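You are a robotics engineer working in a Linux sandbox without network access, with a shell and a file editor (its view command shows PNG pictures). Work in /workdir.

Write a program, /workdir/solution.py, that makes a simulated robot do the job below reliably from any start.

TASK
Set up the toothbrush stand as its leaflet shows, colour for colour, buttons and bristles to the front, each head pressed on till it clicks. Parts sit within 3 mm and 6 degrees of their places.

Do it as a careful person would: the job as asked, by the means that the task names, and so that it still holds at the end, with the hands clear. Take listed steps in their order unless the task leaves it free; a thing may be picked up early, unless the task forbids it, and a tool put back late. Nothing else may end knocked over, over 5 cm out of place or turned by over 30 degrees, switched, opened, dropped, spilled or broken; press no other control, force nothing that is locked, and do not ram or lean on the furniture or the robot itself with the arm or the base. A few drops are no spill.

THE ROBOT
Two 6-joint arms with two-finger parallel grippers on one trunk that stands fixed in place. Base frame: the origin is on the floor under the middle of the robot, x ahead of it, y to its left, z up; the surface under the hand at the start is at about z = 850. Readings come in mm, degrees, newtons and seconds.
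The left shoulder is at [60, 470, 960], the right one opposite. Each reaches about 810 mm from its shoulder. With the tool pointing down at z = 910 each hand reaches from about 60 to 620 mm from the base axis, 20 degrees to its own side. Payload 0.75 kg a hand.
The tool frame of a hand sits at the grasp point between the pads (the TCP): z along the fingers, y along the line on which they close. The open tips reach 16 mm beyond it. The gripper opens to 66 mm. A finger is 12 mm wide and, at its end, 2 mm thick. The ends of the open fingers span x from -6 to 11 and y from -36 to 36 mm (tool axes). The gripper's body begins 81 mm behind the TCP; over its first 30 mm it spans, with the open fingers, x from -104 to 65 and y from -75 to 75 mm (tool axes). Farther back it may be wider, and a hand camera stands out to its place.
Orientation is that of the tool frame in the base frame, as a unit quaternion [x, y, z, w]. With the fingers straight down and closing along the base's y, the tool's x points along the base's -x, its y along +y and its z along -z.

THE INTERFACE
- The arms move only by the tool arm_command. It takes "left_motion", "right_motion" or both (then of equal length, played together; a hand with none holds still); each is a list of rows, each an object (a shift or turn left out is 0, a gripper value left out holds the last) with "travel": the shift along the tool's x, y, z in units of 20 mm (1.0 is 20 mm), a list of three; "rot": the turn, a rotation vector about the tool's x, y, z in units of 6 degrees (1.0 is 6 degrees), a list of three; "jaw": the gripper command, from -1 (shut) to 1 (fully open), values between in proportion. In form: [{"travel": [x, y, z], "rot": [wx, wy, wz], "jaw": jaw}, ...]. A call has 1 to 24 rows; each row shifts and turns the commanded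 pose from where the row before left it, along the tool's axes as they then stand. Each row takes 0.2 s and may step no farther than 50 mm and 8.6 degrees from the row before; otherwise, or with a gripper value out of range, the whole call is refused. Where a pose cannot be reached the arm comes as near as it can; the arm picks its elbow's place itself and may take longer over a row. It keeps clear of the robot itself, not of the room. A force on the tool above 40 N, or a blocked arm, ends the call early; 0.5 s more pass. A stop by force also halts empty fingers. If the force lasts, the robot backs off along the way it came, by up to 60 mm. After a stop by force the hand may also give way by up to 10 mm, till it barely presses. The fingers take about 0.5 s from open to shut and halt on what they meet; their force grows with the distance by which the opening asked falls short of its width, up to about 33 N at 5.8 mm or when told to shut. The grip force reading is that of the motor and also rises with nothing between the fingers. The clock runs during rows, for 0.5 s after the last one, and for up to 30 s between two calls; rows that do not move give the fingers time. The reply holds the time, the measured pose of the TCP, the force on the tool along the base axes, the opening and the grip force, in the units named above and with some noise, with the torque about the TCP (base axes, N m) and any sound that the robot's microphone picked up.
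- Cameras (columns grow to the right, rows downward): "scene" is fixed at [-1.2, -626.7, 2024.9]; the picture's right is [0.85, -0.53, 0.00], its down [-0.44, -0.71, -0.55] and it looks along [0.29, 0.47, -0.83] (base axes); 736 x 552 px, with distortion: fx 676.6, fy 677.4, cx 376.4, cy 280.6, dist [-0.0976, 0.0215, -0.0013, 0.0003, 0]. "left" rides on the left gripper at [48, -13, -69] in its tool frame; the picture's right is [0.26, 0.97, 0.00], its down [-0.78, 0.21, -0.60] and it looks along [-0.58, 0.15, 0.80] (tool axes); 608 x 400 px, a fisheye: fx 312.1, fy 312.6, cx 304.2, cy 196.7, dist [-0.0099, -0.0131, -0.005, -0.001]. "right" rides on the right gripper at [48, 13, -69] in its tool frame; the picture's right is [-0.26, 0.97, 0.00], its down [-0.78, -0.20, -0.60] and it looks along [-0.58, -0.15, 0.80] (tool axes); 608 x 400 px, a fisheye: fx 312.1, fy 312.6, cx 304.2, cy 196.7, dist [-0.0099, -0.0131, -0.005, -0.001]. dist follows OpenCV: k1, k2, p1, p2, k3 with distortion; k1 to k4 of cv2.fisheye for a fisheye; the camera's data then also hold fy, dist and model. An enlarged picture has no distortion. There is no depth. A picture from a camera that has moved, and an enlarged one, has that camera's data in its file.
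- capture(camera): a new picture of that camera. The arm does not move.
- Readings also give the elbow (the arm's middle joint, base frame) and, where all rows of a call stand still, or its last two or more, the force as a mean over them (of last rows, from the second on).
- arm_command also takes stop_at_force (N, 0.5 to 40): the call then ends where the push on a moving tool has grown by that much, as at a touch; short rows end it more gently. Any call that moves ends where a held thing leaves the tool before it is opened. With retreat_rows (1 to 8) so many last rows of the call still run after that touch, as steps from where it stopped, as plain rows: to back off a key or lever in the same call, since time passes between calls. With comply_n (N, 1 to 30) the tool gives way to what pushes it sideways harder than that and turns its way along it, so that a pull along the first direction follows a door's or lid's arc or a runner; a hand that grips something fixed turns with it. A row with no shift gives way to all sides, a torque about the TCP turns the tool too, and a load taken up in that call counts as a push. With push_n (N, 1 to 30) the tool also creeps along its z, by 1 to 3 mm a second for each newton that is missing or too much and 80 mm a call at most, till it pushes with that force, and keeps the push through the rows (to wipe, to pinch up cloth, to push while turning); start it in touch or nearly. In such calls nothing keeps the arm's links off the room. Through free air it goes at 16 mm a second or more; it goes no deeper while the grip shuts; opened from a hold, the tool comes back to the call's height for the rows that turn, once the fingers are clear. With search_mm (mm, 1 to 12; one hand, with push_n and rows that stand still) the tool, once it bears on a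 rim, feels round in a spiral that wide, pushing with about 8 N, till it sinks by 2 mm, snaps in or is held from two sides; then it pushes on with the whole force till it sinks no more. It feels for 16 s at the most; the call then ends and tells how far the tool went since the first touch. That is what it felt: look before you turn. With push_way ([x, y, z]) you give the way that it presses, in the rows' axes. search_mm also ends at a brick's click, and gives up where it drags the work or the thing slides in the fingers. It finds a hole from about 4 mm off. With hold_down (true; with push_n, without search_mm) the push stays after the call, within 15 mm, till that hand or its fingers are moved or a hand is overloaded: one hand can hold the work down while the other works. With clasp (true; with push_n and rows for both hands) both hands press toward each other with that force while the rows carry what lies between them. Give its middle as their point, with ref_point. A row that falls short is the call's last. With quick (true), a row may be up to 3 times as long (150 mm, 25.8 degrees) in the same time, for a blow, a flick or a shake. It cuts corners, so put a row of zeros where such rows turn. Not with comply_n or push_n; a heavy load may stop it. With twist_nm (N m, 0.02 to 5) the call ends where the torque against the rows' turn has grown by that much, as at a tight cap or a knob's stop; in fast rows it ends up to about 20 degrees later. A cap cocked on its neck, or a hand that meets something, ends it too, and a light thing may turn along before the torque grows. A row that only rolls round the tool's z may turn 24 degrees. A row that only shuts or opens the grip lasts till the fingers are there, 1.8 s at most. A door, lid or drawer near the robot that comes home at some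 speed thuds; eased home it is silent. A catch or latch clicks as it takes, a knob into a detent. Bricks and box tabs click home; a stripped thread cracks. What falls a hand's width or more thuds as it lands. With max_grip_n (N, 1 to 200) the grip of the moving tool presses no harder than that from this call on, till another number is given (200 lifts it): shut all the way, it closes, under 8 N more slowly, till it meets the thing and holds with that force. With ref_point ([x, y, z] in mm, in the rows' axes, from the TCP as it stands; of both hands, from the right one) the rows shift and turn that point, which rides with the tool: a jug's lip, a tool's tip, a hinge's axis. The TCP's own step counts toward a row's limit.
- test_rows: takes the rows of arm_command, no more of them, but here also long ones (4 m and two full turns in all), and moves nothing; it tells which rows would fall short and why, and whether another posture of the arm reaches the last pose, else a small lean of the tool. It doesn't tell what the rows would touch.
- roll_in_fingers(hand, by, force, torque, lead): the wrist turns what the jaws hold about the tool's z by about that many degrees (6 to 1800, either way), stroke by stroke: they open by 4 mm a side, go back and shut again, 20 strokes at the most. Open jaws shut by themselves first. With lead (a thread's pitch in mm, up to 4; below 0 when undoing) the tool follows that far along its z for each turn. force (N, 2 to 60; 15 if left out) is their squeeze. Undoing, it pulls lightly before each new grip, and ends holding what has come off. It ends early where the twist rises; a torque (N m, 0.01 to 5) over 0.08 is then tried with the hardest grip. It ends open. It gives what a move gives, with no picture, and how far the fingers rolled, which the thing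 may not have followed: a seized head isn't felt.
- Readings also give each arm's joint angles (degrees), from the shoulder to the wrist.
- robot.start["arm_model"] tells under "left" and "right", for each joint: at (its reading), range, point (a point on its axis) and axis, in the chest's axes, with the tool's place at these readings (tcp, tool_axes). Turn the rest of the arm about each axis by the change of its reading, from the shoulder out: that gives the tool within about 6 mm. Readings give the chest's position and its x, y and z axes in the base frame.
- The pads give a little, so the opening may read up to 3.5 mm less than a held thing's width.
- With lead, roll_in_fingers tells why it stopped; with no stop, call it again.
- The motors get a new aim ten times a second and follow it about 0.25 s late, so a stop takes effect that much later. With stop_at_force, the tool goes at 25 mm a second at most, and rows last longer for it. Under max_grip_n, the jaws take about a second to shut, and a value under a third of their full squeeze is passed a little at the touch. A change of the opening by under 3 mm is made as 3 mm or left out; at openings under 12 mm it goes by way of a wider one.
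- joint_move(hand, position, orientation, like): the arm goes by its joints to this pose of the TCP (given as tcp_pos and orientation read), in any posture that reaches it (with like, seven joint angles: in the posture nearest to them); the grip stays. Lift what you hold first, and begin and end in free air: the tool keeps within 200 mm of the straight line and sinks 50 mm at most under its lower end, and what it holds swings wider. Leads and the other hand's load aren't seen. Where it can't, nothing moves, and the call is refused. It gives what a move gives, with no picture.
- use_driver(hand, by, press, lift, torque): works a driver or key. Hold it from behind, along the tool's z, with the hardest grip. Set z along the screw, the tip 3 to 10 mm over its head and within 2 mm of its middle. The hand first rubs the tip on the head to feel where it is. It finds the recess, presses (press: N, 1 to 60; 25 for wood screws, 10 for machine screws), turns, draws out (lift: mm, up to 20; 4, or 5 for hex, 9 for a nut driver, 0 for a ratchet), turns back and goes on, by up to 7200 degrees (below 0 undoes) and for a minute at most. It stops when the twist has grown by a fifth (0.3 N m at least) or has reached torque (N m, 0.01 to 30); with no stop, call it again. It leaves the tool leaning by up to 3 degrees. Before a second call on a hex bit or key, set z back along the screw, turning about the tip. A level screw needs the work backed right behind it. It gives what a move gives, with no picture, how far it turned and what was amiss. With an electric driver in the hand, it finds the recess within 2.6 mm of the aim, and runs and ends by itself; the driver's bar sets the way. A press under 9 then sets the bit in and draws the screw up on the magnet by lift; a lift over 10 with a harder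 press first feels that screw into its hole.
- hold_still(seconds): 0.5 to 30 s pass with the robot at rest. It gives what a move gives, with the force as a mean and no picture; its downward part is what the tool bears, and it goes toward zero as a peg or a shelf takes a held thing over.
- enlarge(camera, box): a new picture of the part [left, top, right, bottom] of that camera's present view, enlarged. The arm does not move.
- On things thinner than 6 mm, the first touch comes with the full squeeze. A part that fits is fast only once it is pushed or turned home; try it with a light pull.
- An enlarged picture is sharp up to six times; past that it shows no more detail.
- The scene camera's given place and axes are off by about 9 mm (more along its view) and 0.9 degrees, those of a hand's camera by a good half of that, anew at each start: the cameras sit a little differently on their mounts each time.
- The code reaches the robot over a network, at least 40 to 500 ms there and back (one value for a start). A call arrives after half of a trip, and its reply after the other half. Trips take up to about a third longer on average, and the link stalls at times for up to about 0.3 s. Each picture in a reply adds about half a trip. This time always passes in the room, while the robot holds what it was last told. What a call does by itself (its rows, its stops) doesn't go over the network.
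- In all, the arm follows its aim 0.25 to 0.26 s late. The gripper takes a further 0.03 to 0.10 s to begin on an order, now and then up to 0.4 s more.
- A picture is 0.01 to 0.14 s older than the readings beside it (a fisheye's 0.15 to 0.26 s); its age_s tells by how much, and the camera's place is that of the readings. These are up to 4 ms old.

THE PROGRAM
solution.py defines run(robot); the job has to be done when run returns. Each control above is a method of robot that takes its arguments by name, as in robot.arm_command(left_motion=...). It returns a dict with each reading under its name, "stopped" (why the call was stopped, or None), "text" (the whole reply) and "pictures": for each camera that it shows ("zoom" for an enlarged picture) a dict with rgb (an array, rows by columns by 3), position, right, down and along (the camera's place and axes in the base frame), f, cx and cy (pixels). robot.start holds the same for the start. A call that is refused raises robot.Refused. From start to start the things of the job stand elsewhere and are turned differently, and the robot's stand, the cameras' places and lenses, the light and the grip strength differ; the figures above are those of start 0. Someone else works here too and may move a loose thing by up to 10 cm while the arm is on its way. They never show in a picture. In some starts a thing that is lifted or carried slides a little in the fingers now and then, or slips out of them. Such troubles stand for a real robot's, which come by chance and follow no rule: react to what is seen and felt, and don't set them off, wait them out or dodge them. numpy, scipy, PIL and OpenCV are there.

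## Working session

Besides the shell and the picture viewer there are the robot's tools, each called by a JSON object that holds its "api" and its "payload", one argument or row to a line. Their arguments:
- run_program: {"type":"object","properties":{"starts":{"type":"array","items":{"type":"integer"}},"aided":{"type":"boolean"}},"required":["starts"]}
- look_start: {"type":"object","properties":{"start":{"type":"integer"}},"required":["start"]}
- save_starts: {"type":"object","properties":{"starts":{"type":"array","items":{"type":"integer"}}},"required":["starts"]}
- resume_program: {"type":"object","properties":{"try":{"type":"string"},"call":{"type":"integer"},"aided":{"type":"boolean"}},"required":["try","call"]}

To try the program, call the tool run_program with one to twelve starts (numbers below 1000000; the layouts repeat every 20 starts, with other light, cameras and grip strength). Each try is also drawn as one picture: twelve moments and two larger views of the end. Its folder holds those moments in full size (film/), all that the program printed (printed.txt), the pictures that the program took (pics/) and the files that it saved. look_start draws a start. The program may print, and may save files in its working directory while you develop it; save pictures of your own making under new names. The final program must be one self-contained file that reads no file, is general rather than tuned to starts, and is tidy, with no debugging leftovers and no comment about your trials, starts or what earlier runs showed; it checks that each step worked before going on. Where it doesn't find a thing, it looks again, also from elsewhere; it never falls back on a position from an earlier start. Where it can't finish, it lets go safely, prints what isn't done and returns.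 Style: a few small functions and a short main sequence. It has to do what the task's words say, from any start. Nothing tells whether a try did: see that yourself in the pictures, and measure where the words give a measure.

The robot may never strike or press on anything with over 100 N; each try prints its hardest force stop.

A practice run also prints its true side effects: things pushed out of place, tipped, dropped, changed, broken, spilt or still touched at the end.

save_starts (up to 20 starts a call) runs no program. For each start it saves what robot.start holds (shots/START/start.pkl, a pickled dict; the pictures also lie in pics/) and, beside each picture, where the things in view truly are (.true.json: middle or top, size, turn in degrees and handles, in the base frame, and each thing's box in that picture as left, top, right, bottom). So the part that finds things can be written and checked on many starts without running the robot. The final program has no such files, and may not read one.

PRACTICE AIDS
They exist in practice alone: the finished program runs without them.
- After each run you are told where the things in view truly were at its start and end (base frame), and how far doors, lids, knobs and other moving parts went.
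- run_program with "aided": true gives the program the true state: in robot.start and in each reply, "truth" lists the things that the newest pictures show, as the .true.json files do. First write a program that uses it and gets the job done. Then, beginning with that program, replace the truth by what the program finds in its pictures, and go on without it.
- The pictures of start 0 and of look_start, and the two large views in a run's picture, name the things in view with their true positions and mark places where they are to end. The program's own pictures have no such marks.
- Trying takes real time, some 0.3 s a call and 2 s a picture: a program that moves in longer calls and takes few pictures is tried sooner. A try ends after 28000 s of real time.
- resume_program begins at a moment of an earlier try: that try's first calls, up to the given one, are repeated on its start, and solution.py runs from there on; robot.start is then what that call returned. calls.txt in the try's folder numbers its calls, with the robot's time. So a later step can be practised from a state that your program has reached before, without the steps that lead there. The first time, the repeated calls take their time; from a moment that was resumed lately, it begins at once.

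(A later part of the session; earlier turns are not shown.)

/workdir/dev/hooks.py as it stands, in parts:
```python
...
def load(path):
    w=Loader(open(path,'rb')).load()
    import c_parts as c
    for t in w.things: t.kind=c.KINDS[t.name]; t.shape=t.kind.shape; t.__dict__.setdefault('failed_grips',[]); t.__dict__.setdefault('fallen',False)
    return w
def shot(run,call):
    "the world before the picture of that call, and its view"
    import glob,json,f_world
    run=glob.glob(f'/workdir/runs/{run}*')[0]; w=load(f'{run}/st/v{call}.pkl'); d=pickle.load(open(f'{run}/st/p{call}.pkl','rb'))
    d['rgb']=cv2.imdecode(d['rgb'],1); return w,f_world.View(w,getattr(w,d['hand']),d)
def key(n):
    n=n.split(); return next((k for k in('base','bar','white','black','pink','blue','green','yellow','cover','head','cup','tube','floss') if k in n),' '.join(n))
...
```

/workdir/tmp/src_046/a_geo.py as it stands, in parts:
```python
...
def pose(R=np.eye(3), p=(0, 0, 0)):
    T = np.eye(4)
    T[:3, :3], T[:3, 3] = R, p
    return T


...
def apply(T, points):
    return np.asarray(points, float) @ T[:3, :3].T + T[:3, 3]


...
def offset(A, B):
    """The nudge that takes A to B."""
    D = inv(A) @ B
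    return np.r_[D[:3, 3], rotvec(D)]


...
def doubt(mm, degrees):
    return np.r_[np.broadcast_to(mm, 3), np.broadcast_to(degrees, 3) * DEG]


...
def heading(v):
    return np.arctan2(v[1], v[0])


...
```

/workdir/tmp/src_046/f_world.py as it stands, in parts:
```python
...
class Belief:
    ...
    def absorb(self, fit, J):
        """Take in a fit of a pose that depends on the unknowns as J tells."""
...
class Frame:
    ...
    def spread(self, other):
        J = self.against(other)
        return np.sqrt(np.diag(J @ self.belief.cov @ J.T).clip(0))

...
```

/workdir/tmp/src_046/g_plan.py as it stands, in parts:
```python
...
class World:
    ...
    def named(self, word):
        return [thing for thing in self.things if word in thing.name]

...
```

View /workdir/tmp/m.png

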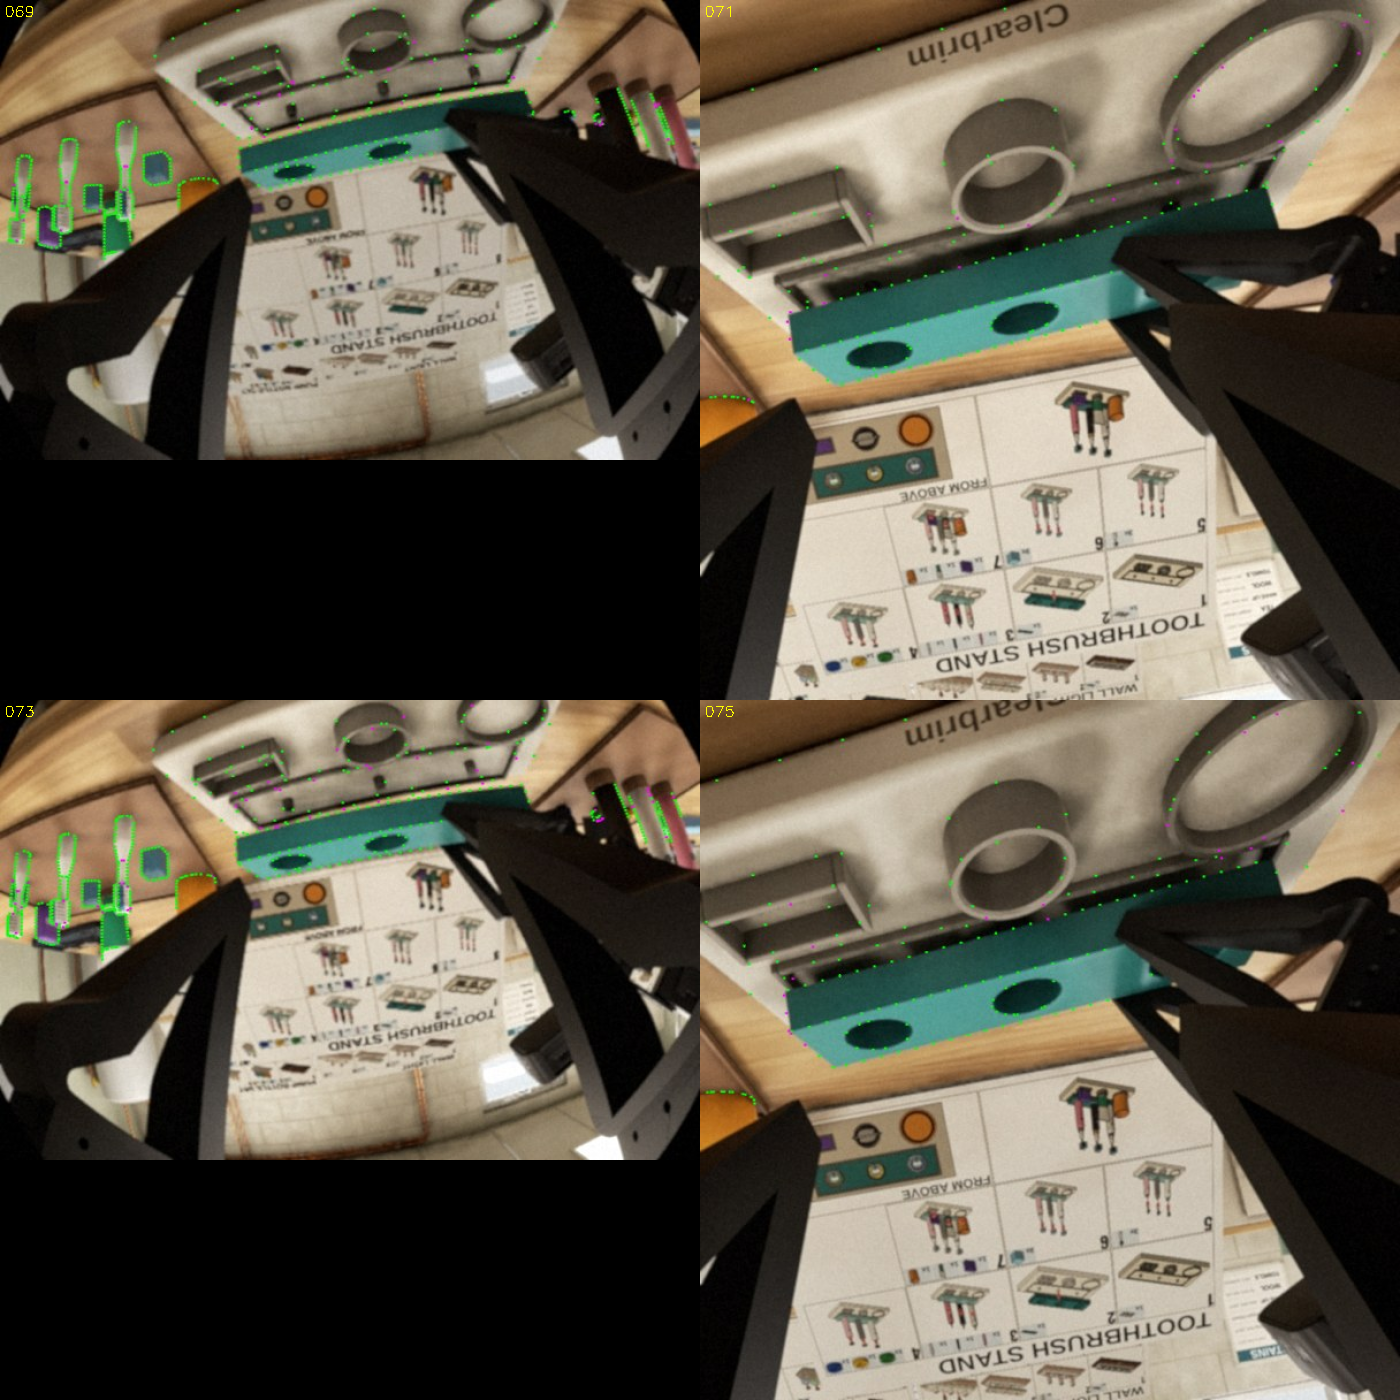

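```bash
cd /workdir; export OMP_NUM_THREADS=1 OPENBLAS_NUM_THREADS=1; cat > tmp/c2.py <<'E'
import sys; sys.path[:0]=['/workdir/dev']
import hooks,pickle,glob
from k_main import *
run=glob.glob(f'/workdir/runs/{sys.argv[1]}*')[0]; f=open(run+'/log.pkl','rb'); L=[]
while 1:
    try: L.append(pickle.load(f))
    except EOFError: break
for c in map(int,sys.argv[2:]):
    tr=L[c-1][2]['truth']; tr=tr['things'] if isinstance(tr,dict) else tr
    T={hooks.key(t['name']):t for t in tr if 'centre' in t}
    w,v=hooks.shot(sys.argv[1],c); b,x=T['base'],T['bar']
    B=pose(rz(b['yaw']*DEG),(*b['centre'][:2],850)); bar=w.named('bar')[0]
    e0=apply(inv(w.base.pose),bar.middle)
    out=[]
    for t in (w.base,bar):
        fit,J=v.fit(t); out.append((round(fit.edges,2),offset(inv(v.pose)@t.pose,fit.T)/doubt(1,1))); w.belief.absorb(fit,J)
    print(c,v.arm.hand,'true',apply(inv(B),x['centre']),x['yaw']-b['yaw'],x['tilt'],'est',e0,'->',apply(inv(w.base.pose),bar.middle),out, 'sd',bar.spread(w.base)[:3])
    print('   base',b['centre'],b['yaw'],'est',w.base.pose[:3,3],heading(w.base.pose[:,0])/DEG, 'errs',v.arm.chain.errors/DEG,'cam',offset(v.arm.mount,v.arm.camera.local)/doubt(1,1))
E
python tmp/c2.py 046_start65 281 282 287 288 300 301 309 310; for r in 046_start68 046_start76 046_start63; do grep -v "  go " runs/$r/log.txt | awk '/plan bar/{f=1} /MARK bar/{f=0} f' | grep -E "view|TRUE|rel|down" | cut -c1-110; done
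```

```text
281 left true [ 5.6 32.5 61. ] 0.0 0 est [ 6.6 34.9 61.9] -> [ 5.9 33.9 60.5] [(np.float32(0.8), array([ 0.3,  0.2, -0.2, -0.1,  0.2, -0. ])), (np.float32(0.91), array([-0.2, -0.8, -1.7, -0.2,  0.3,  0.2]))] sd [0.3 0.3 0.3]
   base [310.0, 21.0, 869.0] -82.0 est [303.7  20.8 849.9] -81.69811166323043 errs [ 0.9 -0.1  0.1 -1.2  3.1  3.5] cam [ 1.   5.8 -6.2 -0.1  0.   0.4]
282 right true [ 5.6 32.5 61. ] 0.0 0 est [ 5.9 33.9 60.5] -> [ 5.8 33.9 60.3] [(np.float32(0.7), array([-0.2,  1.1,  1.6, -0. ,  0. , -0.2])), (np.float32(0.97), array([-0.3,  0. , -0.4,  0.2,  0.1,  0.1]))] sd [0.2 0.2 0.2]
   base [310.0, 21.0, 869.0] -82.0 est [303.9  21.1 849.9] -81.67575673812262 errs [ 0.6 -0.   0.1 -0.4  0.5  3. ] cam [-3.6  3.5  1.6 -0.2  0.2  0. ]
287 left true [ 3.2 29.8 45. ] 0.0 1 est [ 2.4 29.6 43. ] -> [ 3.1 29.9 44.5] [(np.float32(0.68), array([-0.4,  0.4, -0. , -0. ,  0.1,  0.1])), (np.float32(0.91), array([ 0.6,  0.8,  1.6,  0.1, -0.2, -0.1]))] sd [0.2 0.2 0.2]
   base [310.0, 21.0, 869.0] -82.0 est [303.6  21.3 849.9] -81.66923195319485 errs [ 0.9 -0.1  0.1 -1.2  3.1  3.5] cam [ 1.1  5.8 -6.3 -0.1  0.   0.4]
288 right true [ 3.2 29.8 45. ] 0.0 1 est [ 3.2 29.9 44.4] -> [ 2.9 30.1 44.4] [(np.float32(0.71), array([-0.2,  0.1,  0.4, -0.1, -0.1, -0.1])), (np.float32(0.99), array([-0.5,  0.4,  0.2,  0.2, -0.1,  0.1]))] sd [0.2 0.2 0.2]
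   base [310.0, 21.0, 869.0] -82.0 est [303.8  21.5 850.1] -81.74157764274264 errs [ 0.6 -0.   0.1 -0.4  0.5  3.1] cam [-3.7  3.5  1.6 -0.3  0.2  0.1]
300 left true [ 5.7 33.5 60. ] 0.0 2 est [ 5.  32.9 60.2] -> [ 5.4 32.8 59.8] [(np.float32(0.84), array([-0.3, -0.2,  0.1, -0.1,  0.1, -0.1])), (np.float32(0.93), array([ 0. , -0.3, -0.4, -0.3,  1.9, -0.1]))] sd [0.4 0.3 0.2]
   base [309.0, 21.0, 869.0] -82.0 est [303.7  21.6 850.1] -81.74586121030589 errs [ 1.  -0.1  0.1 -1.2  3.1  3.5] cam [ 1.1  5.8 -6.3 -0.1  0.   0.4]
301 right true [ 5.7 33.5 61. ] 0.0 2 est [ 5.3 32.8 59.8] -> [ 5.2 32.9 59.9] [(np.float32(0.69), array([ 0.,  0.,  0.,  0., -0., -0.])), (np.float32(0.98), array([-0.2,  0.2,  0.2,  0.2, -0. ,  0.1]))] sd [0.2 0.2 0.2]
   base [309.0, 21.0, 869.0] -82.0 est [303.8  21.5 850.1] -81.74177154480292 errs [ 0.6 -0.   0.1 -0.4  0.5  3.1] cam [-3.7  3.5  1.6 -0.3  0.2  0.1]
309 left true [ 2.1 29.  41. ] 0.0 1 est [ 2.3 29.2 40.8] -> [ 2.3 28.9 40.5] [(np.float32(0.63), array([-0.3,  0.3, -0.1, -0. ,  0.2,  0.1])), (np.float32(0.93), array([-0.2, -0. , -0.5, -0.2, -0.2,  0.2]))] sd [0.2 0.2 0.2]
   base [309.0, 21.0, 869.0] -82.0 est [303.7  21.6 850.1] -81.70474472061919 errs [ 1.  -0.1  0.1 -1.2  3.1  3.5] cam [ 1.1  5.8 -6.3 -0.1  0.   0.4]
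310 right true [ 2.1 29.  40. ] 0.0 1 est [ 2.3 28.9 40.4] -> [ 2.  28.8 40.1] [(np.float32(0.68), array([-0.1,  0.1,  0.2,  0. , -0.2,  0. ])), (np.float32(0.99), array([-0.7, -0. , -0.3,  0.1,  0. ,  0. ]))] sd [0.2 0.2 0.2]
   base [309.0, 21.0, 869.0] -82.0 est [303.8  21.8 850.2] -81.66890218585682 errs [ 0.6 -0.   0.1 -0.4  0.5  3.1] cam [-3.7  3.5  1.6 -0.3  0.2  0.1]
[242] view 55 l bar .97/.50/s1.0/z1 whitH .68/.85/s.5/z1 pinkH .91/.86/s.6/z1 yellR .85/.23/s.4/z1 greeR .94/.
[244] view 56 l bar .94/.48/s.8/z1 whitH .64/.85/s.3/z0 pinkH .91/.81/s.5/z1 yellR .94/.34/s.4/z0 greeR .94/.4
[253] view 57 l bar .88/.51/s.7/z1 whitH .81/.50/s.1/z0 pinkH .86/.85/s.5/z1 yellR .99/.27/s.4/z0
[257] view 58 l base .87/.77/s.2/z0 bar .81/.74/s.7/z1 blacH .92/.62/s.2/z0 blueR 1.00/.35/s.3/z0 greeR 1.00/.
[258] view 59 r base .82/.56/s.4/z1 bar .98/.84/s.8/z1 whitH .85/.76/s.6/z1 blacH .90/.85/s.8/z1 cup .97/.55/s
[267] view 60 l base .81/.76/s.6/z0 bar .97/.69/s.8/z2 whitH .75/.69/s.3/z1 blacH .90/.63/s.1/z1 pinkH .97/.73
[268] view 61 r base .88/.57/s.5/z2 bar .81/.88/s.9/z1 whitH .87/.78/s.5/z1 blacH .93/.88/s.9/z1 blueR .95/.42
[268] rel [ 0.1 -0.1 11.6 -0.1 -0.1 -0.5]
[273] down [-0.3  0.7  0.4  0.1 -0.3 -0.5] [-1.2 -0.4  4.8]
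[274] view 62 l base .78/.80/s.6/z0 bar .96/.65/s.6/z1 whitH .78/.69/s.3/z0 blacH .93/.68/s.1/z0 pinkH .96/.73
[275] view 63 r base .90/.65/s.5/z2 bar .92/.88/s.7/z1 whitH .90/.74/s.5/z0 blacH .95/.87/s.8/z1 blueR .92/.50
[275] rel [-0.2  0.2  0.6 -0.7 -0.5 -0.6]
[280] view 64 l base .90/.80/s.4/z1 bar .98/.57/s.7/z1 whitH .79/.66/s.2/z0 blacH .93/.60/s.2/z0 cup .95/.63/s
[281] view 65 l base .87/.81/s.5/z0 bar .96/.56/s.7/z0 cup .95/.50/s.1/z1
[282] view 66 r base .89/.71/s.6/z1 bar .98/.93/s.8/z1 whitH .90/.74/s.5/z0 blacH .96/.87/s.9/z1 blueR .93/.46
[282] rel [-0.6  0.3 -0.5 -0.   0.  -0.6]
[282] TRUE bar at [-1. 28. 31.] yaw -1 tilt 0 | est [-0.6 28.2 30.5] yaw -0.6 age 0
[220] view 54 l base .88/.90/s.9/z1 bar .97/.89/s.9/z1 whitH .68/.94/s.7/z0 blacH .89/.78/s.9/z1 pinkH .99/.50
[222] view 55 l base .83/.90/s.9/z1 bar .90/.86/s.9/z1 whitH .78/.95/s.5/z1 blacH .92/.83/s.8/z1 pinkH 1.00/.5
[226] view 56 l base .79/.81/s.3/z1 bar .83/.69/s.9/z1 whitH .64/.90/s.3/z0 blacH .93/.80/s.8/z1 pinkH .98/.46
[231] view 57 l base .75/.84/s.2/z2 bar .81/.70/s.9/z4 tube .90/.61/s.6/z2 cup .90/.78/s.8/z1 head .74/.80/s.5
[232] view 58 r base .77/.92/s.9/z1 bar .92/.83/s.8/z2 whitH .66/.96/s.3/z0 blacH .91/.81/s.3/z1 cup .97/.81/s
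[238] view 59 l base .81/.82/s.2/z1 bar .86/.68/s.9/z7 tube .99/.66/s.5/z0 cup .97/.79/s.9/z1 head .74/.84/s.7
[239] view 60 r base .74/.77/s.7/z2 bar 1.00/.81/s.8/z2 cup .78/.80/s.1/z0 cove .91/.40/s.2/z0 blueR .96/.45/s
[239] rel [ 2.5  0.8 13.8 -0.1 -0.1 -0.3]
[258] down [-0.2 -1.1  0.9 -0.1 -0.4 -0.7] [ 0.3 -3.2  0.9]
[259] view 61 l base .75/.44/s.3/z2 bar .88/.72/s.8/z3 tube .98/.64/s.5/z0 cup .95/.83/s.9/z0 head .82/.87/s.8
[260] view 62 r base .75/.95/s.7/z2 bar .94/.84/s.5/z4 cup .80/.80/s.1/z0
[260] rel [-0.2 -0.8  0.3 -0.4  0.  -0.4]
[264] view 63 l base .89/.87/s.4/z1 bar .98/.90/s.8/z1 tube .83/.61/s.9/z1 cup .92/.79/s1.0/z1 head .68/.90/s.
[265] view 64 l base .89/.81/s.5/z1 bar .95/.86/s.8/z0 tube .92/.67/s.9/z0 cup .97/.80/s1.0/z1 head .83/.89/s.
[266] view 65 r base .78/.96/s.7/z1 bar .99/.79/s.8/z2 blacH .90/.48/s.0/z0 cup .72/.78/s.1/z0 blueR .77/.44/s
[266] rel [-0.6  0.4 -0.5 -0.1  0.1  0.1]
[266] TRUE bar at [-1. 29. 31.] yaw 0 tilt 0 | est [-0.6 28.3 30.5] yaw 0.1 age 0
[186] view 46 l bar .95/.60/s.9/z1 whitH .79/.86/s.3/z1 pinkH .96/.94/s.5/z0 yellR 1.00/.49/s.4/z0 greeR .94/.
[188] view 47 l bar .92/.63/s.8/z1 whitH .72/.89/s.2/z0 pinkH .97/.94/s.4/z0 yellR 1.00/.32/s.4/z0 greeR .93/.
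[192] view 48 l bar .94/.62/s.7/z0 blacH 1.00/.75/s.0/z0 pinkH .95/.95/s.5/z0 yellR .98/.32/s.5/z0
[196] view 49 l base .89/.45/s.2/z1 bar .87/.81/s.7/z5 blacH .99/.84/s.2/z0 cup .90/.83/s.1/z0 blueR .94/.44/s
[197] view 50 r base .85/.71/s.4/z1 bar .97/.93/s.8/z1 whitH .74/.93/s.2/z1 blacH .90/.79/s.6/z1 blueR .96/.47
[206] view 51 l base .87/.89/s.5/z1 bar .92/.77/s.8/z3 tube 1.00/.46/s.1/z0 cup 1.00/.83/s.1/z1 cove .98/.77/s
[207] view 52 r base .86/.75/s.6/z2 bar .83/.92/s.9/z1 whitH .77/.91/s.1/z1 blacH .94/.84/s.6/z1 blueR .99/.59
[207] rel [ 0.  -0.7  8.4 -0.  -0.2  0.1]
[213] down [ 0.5 -0.4 -0.3  0.2 -0.2 -0.3] [-0.2 -3.6  4.7]
[214] view 53 l base .88/.80/s.5/z0 bar .95/.76/s.6/z1 whitH 1.00/.80/s.1/z0 blacH .97/.80/s.1/z0 cup .97/.73/
[215] view 54 r base .89/.79/s.6/z1 bar .93/.94/s.8/z1 whitH .89/.86/s.1/z1 blacH .95/.82/s.5/z0 blueR .93/.61
[215] rel [ 0.7 -0.5 -0.1 -0.1 -0.2 -0.3]
[219] view 55 l base .92/.77/s.3/z1 bar .91/.64/s.7/z1 blacH .96/.75/s.3/z1 cup 1.00/.90/s.2/z0 greeR .94/.60/
[220] view 56 l base .90/.71/s.4/z0 bar .93/.61/s.7/z1 cup .91/.87/s.2/z1 cove 1.00/.87/s.5/z1
[221] view 57 r base .88/.79/s.7/z1 bar .95/.92/s.9/z1 whitH .86/.87/s.5/z1 blacH .92/.82/s.9/z0 blueR .93/.63
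[221] rel [ 0.9 -0.6 -0.2 -0.1  0.  -0.2]
[221] TRUE bar at [ 0.7 27.3 31. ] yaw 0 tilt 0 | est [ 0.9 27.3 30.8] yaw -0.2 age 0
```

```bash
cd /workdir; export OMP_NUM_THREADS=1 OPENBLAS_NUM_THREADS=1; cat tmp/r1.py; cat dev/ed.py; grep -v "  go " runs/046_start60/log.txt | awk '/DROP/{f=1} f' | head -24 | cut -c1-230; grep -v "  go " runs/046_start72/log.txt | awk '/DROP/{f=1} f' | head -12 | cut -c1-230
```

```text
import os; os.environ['OMP_NUM_THREADS']=os.environ['OPENBLAS_NUM_THREADS']='1'
import sys,glob; sys.path[:0]=['/workdir/dev']
from hooks import *
from k_main import *
def calls(d):
    f=open(d+'/log.pkl','rb')
    while 1:
        try: yield pickle.load(f)
        except EOFError: return
d='/workdir/runs/'+sys.argv[1]; a,b=int(sys.argv[2]),int(sys.argv[3]); hand=sys.argv[4]
w=load(f'{d}/st/v{a}.pkl'); arm=getattr(w,hand); A=arm.place(arm.aim); print('bias',(arm.bias/DEG).round(2).tolist(),'q',arm.q/DEG)
R=rz(-arm.q[0]); p0=arm.read[:3,3].copy(); a0=A[:3,3].copy()
for i,(n,kw,r) in enumerate(calls(d)):
    if not a<i+1<=b or hand+'_motion' not in kw: continue
    for row in kw[hand+'_motion']: A=nudged(A,np.r_[np.multiply(row.get('travel',[0]*3),20),np.multiply(row.get('rot',[0]*3),6*DEG)])
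    arm.note(r); aim=angles(arm.shoulder,A)
    print(i+1,'aim',R@(A[:3,3]-a0),'tcp',R@(arm.read[:3,3]-p0),'lead',np.array2string((aim+arm.sag(arm.q)-arm.bias-arm.q)/DEG,precision=1))
def sub(path,old,new,n=1):
    path='/workdir/'+path; s=open(path).read(); assert s.count(old)>=1,(path,old); open(path,'w').write(s.replace(old,new) if n==0 else s.replace(old,new,n))
def between(path,a,b,new):
    path='/workdir/'+path; s=open(path).read(); i=s.index(a); j=s.index(b,i) if b else len(s); open(path,'w').write(s[:i]+new+s[j:])
import glob
A,B,C,D,E,F,G,H,I,J,K=[f[9:] for f in sorted(glob.glob('/workdir/src/[a-z]_*.py'))][:11]
[241] DROP pink handle
[246] LOST the pink handle has slipped out
[251]   spy pink [328, 423, 873] y-177 t87 d125
[251] view 64 l whitH .88/.81/s.5/z0 blacH .87/.78/s.8/z1 pinkH .29/.31/s.8/z3 blueR .92/.36/s1.0/z0 yellR 1.00/.45/s.7/z0 greeR .89/.62/s.7/z0
[251] view 65 l ?pinkH .53/.43/s1.0/z2 ?pinkH .37/.36/s.9/z2 ?pinkH .40/.40/s.7/z2 ?pinkH .46/.29/s.8/z1 ?pinkH .47/.32/s.7/z3 ?pinkH .52/.35/s.5/z3 ?pinkH .31/.41/s.8/z1
[253] view 66 l bar .99/.86/s.4/z0 whitH .74/.83/s.9/z1 blacH .80/.58/s.9/z1 blueR .92/.55/s1.0/z0 yellR .91/.49/s1.0/z0
[253] view 67 l ?pinkH .87/.57/s.9/z1 ?pinkH .70/.55/s.8/z1 ?pinkH .88/.57/s.8/z5 ?pinkH .51/.34/s1.0/z1 ?pinkH .68/.55/s.8/z8 ?pinkH .62/.49/s.8/z2 ?pinkH .48/.41/s.9/z3 ?pinkH .27/.39/s.5/z1
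[255] view 68 l whitH .82/.74/s.9/z1 blacH .91/.63/s.9/z0 blueR .82/.10/s.4/z0 yellR .88/.62/s1.0/z0 greeR .94/.56/s1.0/z0
[255] view 69 l ?pinkH .93/.50/s.9/z1 ?pinkH .70/.42/s.9/z1 ?pinkH .94/.50/s.9/z5 ?pinkH .69/.41/s.9/z5 ?pinkH .49/.38/s1.0/z3 ?pinkH .24/.32/s.4/z1 ?pinkH .22/.36/s.6/z1 ?pinkH .30/.35/s.8/z2
[257] view 70 l base .80/.78/s.8/z1 bar .98/.74/s.7/z1 whitH .71/.80/s.9/z0 blacH .64/.64/s.9/z0 blueR .92/.44/s.6/z0 greeR .86/.47/s.4/z0
[257] view 71 l ?pinkH .89/.47/s1.0/z2 ?pinkH .68/.41/s1.0/z1 ?pinkH .70/.44/s1.0/z2 ?pinkH .62/.40/s1.0/z4 ?pinkH .40/.31/s1.0/z1 ?pinkH .53/.27/s1.0/z2 ?pinkH .42/.34/s.6/z1 ?pinkH .61/.36/s.8/z3
[259] view 72 l base .80/.84/s.7/z1 bar .97/.46/s.7/z1 whitH .76/.82/s.8/z0 blacH .83/.55/s.8/z0 blueR .94/.64/s1.0/z0 yellR .91/.60/s1.0/z0 greeR .95/.63/s1.0/z0
[259] view 73 l ?pinkH .34/.25/s.5/z1 ?pinkH .49/.24/s.7/z1 ?pinkH .40/.25/s.5/z1 ?pinkH .60/.35/s.3/z1 ?pinkH .34/.39/s.5/z3 ?pinkH .66/.40/s.3/z1 ?pinkH .35/.19/s.5/z1 ?pinkH .57/.25/s.6/z3
[261] view 74 l base .84/.79/s.7/z1 bar .99/.80/s.7/z1 whitH .90/.82/s.9/z0 blacH .72/.64/s.9/z0 cup .82/.83/s.3/z0 head .85/.80/s1.0/z0 head .79/.78/s.7/z0 blueR .95/.47/s1.0/z0 greeR .91/.37/s.9/z0
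[261] view 75 l ?pinkH .99/.75/s.4/z3 ?pinkH .59/.37/s.7/z2 ?pinkH .46/.38/s.9/z1 ?pinkH .53/.43/s.9/z1 ?pinkH .55/.45/s.8/z1 ?pinkH .47/.28/s1.0/z1 ?pinkH .56/.44/s.7/z2 ?pinkH .49/.30/s.9/z1
[263] view 76 l yellR .85/.47/s1.0/z0 greeR .90/.61/s1.0/z0
[263] view 77 l ?pinkH .85/.36/s.5/z2 ?pinkH .47/.25/s.5/z2 ?pinkH .27/.27/s1.0/z1 ?pinkH .55/.22/s.6/z2 ?pinkH .43/.32/s.6/z1 ?pinkH .56/.20/s.6/z0 ?pinkH .68/.33/s.6/z5 ?pinkH .36/.34/s1.0/z4
[265] view 78 l whitH .98/.84/s.3/z0 blacH .74/.72/s.9/z1 blueR .87/.37/s.7/z0
[265] view 79 l ?pinkH .88/.64/s1.0/z1 ?pinkH .65/.48/s1.0/z1 ?pinkH .88/.64/s1.0/z5 ?pinkH .64/.48/s1.0/z5 ?pinkH .54/.35/s.6/z2 ?pinkH .32/.41/s.7/z1 ?pinkH .43/.46/s1.0/z2 ?pinkH .50/.45/s1.0/z2
[265] MOVED pink handle True [337.6 342.3 867.3] [-0.  1.  0.]
[268] view 80 l pinkH .88/.76/s1.0/z3 yellR .98/.40/s1.0/z1 greeR .85/.54/s1.0/z0
[268] plan pink handle left 0.6 (((0, 114, 50, 7.0, 0), (1, 114, 50, 7.0, 0)), 0)
[272] view 81 l pinkH .85/.61/s.7/z1
[274] view 82 l pinkH .90/.52/s.7/z1
[426] DROP green ring
[431] LOST the green ring has slipped out
[436]   spy green [495, 364, 865] y91 t90 d39
[436] view 126 l blueR .97/.59/s1.0/z0 yellR .93/.22/s1.0/z0 greeR .29/.03/s1.0/z2
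[436] view 127 l ?greeR .59/.43/s1.0/z1
[438] view 128 l bar .82/.20/s.1/z1 whitH .76/.93/s.4/z1 blueR .96/.57/s1.0/z2 yellR .90/.34/s1.0/z0
[438] view 129 l ?greeR .62/.57/s.8/z0
[440] view 130 l blueR .95/.62/s1.0/z0 yellR .92/.51/s1.0/z0
[440] view 131 l ?greeR .62/.47/s1.0/z0
[442] view 132 l base .86/.76/s.7/z1 bar .85/.70/s.6/z1 whitH .84/.87/s.5/z0 blacH .96/.75/s.2/z0 pinkH .92/.82/s.1/z0 blueR .96/.44/s1.0/z0 yellR .90/.33/s1.0/z0
[442] view 133 l 
[444] view 134 l base .90/.74/s.4/z1 bar .85/.56/s.4/z0 whitH .92/.86/s.4/z1 blacH .83/.74/s.1/z0 blueR .96/.80/s1.0/z1
```

```bash
cd /workdir; grep -v "  go " runs/046_start60/log.txt | awk '/^\[274\]/{f=1} f' | sed -E 's/ (base|bar|whitH|blacH|blueR|yellR|greeR|cup|head|tube|cove|flos) [^ ]*z[0-9]+//g' | head -60 | cut -c1-200; for r in 73 79; do echo; grep -v "  go " runs/046_start$r/log.txt | awk '/DROP/{f=1} f' | sed -E 's/ (base|bar|pinkH|blueR|yellR|greeR|cup|head|tube|cove|flos) [^ ]*z[0-9]+//g' | head -12 | cut -c1-230; done
```

```text
[274] view 82 l pinkH .90/.52/s.7/z1
[279] grip 26.7 27.8
[281]   spy pink [328, 423, 907] y-177 t87 d34
[281] view 83 l pinkH .94/.51/s.6/z1
[281] held [-2.7 -0.9 -0.6 -0.3  0.7 -0.4]
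[286]   spy pink [320, 217, 975] y77 t1 d217
[286] view 84 l pinkH .85/.58/s.6/z3
[287] view 85 r pinkH .81/.68/s.7/z2
[290] lower [ 0.9 -0.3 11.4] [ 1.5 -0.6  7.1]
[291]   spy pink [318, 215, 964] y78 t1 d11
[291] view 86 l pinkH .94/.78/s.3/z1
[292] view 87 r pinkH .80/.93/s.2/z2
[292] rel [ 0.9 -1.6 25.6  0.6  0.  -1.2]
[297] lower [ 0.2 -0.1  4.9] [0.3 0.4 3.4] [0.3 0.1 0.1] [-1.   0.2 -2.9] [-0.4 -0.4 -4.7]
[301] lower [-0.1 -0.5 -8.5] [ -0.3  -0.4 -11.3] [ -0.2  -0.2 -15. ] [  0.2  -0.8 -18.3]
[301] down [-0.6 -0.5 -0.3  0.7  0.2 -1.2] [ 0.8 -0.2  0.7]
[302]   spy pink [316, 216, 938] y78 t1 d25
[302] view 88 l pinkH .84/.52/s.3/z1
[303] view 89 r pinkH .77/.94/s.3/z3
[303] rel [-0.4 -0.8 -0.1  0.6  0.1 -1.6]
[303] lower
[306] MARK pink handle cpu 85
[310] view 90 l pinkH .84/.69/s1.0/z0
[311] view 91 l pinkH .91/.72/s1.0/z2
[311] turn pink handle 28.0 3.0 2.0
[314] view 92 l pinkH .88/.73/s1.0/z0
[315] view 93 l pinkH .96/.68/s1.0/z1
[315] turn pink handle 96.0 3.0 2.0
[318] view 94 l pinkH .83/.58/s1.0/z1
[319] view 95 l pinkH .89/.61/s1.0/z2
[319] turn pink handle 168.0 3.0 1.0
[322] view 96 l pinkH .85/.65/s1.0/z1
[323] view 97 l pinkH .88/.67/s1.0/z1
[323] turn pink handle 80.0 5.0 1.0
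[327] view 98 l pinkH .79/.60/s1.0/z1
[328] view 99 l pinkH .89/.59/s1.0/z2
[328] turn pink handle 84.0 4.0 3.0
[328] FAIL Traceback (most recent call last):
  File "/workdir/src/k_main.py", line 160, in run
    set_up(world)
    ~~~~~~^^^^^^^
  File "/workdir/src/k_main.py", line 117, in set_up
    handles = [put(world, f"{colour} handle", bar, shift(x)) for colour, _, x in BRUSHES]
               ~~~^^^^^^^^^^^^^^^^^^^^^^^^^^^^^^^^^^^^^^^^^^
  File "/workdir/src/k_main.py", line 42, in put
    locate(world, thing)
    ~~~~~~^^^^^^^^^^^^^^
  File "/workdir/src/h_survey.py", line 89, in locate
    raise Stuck(f"the {thing.name} isn't clearly to be seen")
g_plan.Stuck: the pink handle isn't clearly to be seen


[339] DROP black handle
[344] LOST the black handle has slipped out
[349]   spy black [351, 279, 869] y-17 t90 d132
[349] view 96 l whitH .76/.92/s.4/z0 blacH .13/.16/s.5/z3
[349] view 97 l ?blacH .93/.59/s.5/z3 ?blacH .34/.30/s.6/z1 ?blacH .00/.13/s.2/z0 ?blacH .60/.78/s.5/z5 ?blacH .81/.55/s.6/z5 ?blacH .31/.25/s.4/z4 ?blacH .30/.32/s.3/z1
[350] view 98 l whitH .73/.91/s.4/z0
[350] view 99 l ?blacH .95/.63/s.5/z3 ?blacH .00/.17/s.1/z0 ?blacH .39/.37/s.6/z2 ?blacH .00/.13/s.2/z0 ?blacH .83/.56/s.5/z5 ?blacH .29/.76/s.5/z4 ?blacH .35/.31/s.4/z2 ?blacH .20/.36/s.5/z1
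[352] view 100 l
[352] view 101 l ?blacH .61/.72/s.2/z2
[354] view 102 l
[354] view 103 l ?blacH .91/.51/s1.0/z1 ?blacH .67/.58/s1.0/z1 ?blacH .62/.62/s.5/z1
[356] view 104 l

[468] DROP white handle
[473] LOST the white handle has slipped out
[478]   spy white [331, 377, 872] y83 t88 d132
[478] view 105 l whitH .21/.40/s.8/z3 blacH .83/.81/s.5/z1
[478] view 106 l ?whitH .35/.32/s.9/z1 ?whitH .32/.42/s.9/z2 ?whitH .41/.41/s1.0/z4 ?whitH .46/.48/s.7/z1 ?whitH .26/.83/s1.0/z1 ?whitH .22/.56/s1.0/z1 ?whitH .35/.77/s1.0/z1
[479] view 107 l blacH .84/.82/s.6/z0
[479] view 108 l ?whitH .47/.30/s1.0/z1 ?whitH .36/.74/s1.0/z1 ?whitH .28/.46/s.9/z1 ?whitH .40/.72/s.7/z1 ?whitH .27/.48/s1.0/z1 ?whitH .24/.84/s1.0/z1 ?whitH .32/.76/s1.0/z1
[481] view 109 l blacH .76/.73/s.5/z0
[481] view 110 l ?whitH .97/.83/s.5/z1 ?whitH .68/.82/s.7/z1 ?whitH .56/.78/s.6/z2 ?whitH .70/.83/s.7/z3 ?whitH .38/.83/s.8/z1 ?whitH .79/.21/s.2/z1 ?whitH .33/.59/s.5/z1 ?whitH .38/.86/s.6/z2
[481] MOVED white handle True [275.3 381.  870.1] [ 1.  -0.1 -0. ]
[484] view 111 l whitH .75/.88/s.8/z2 blacH .88/.88/s.9/z0
[484] plan white handle left 1.5 (((0, 80, 60, 7.0, 0), (1, 80, 60, 7.0, 0)), 0)
```

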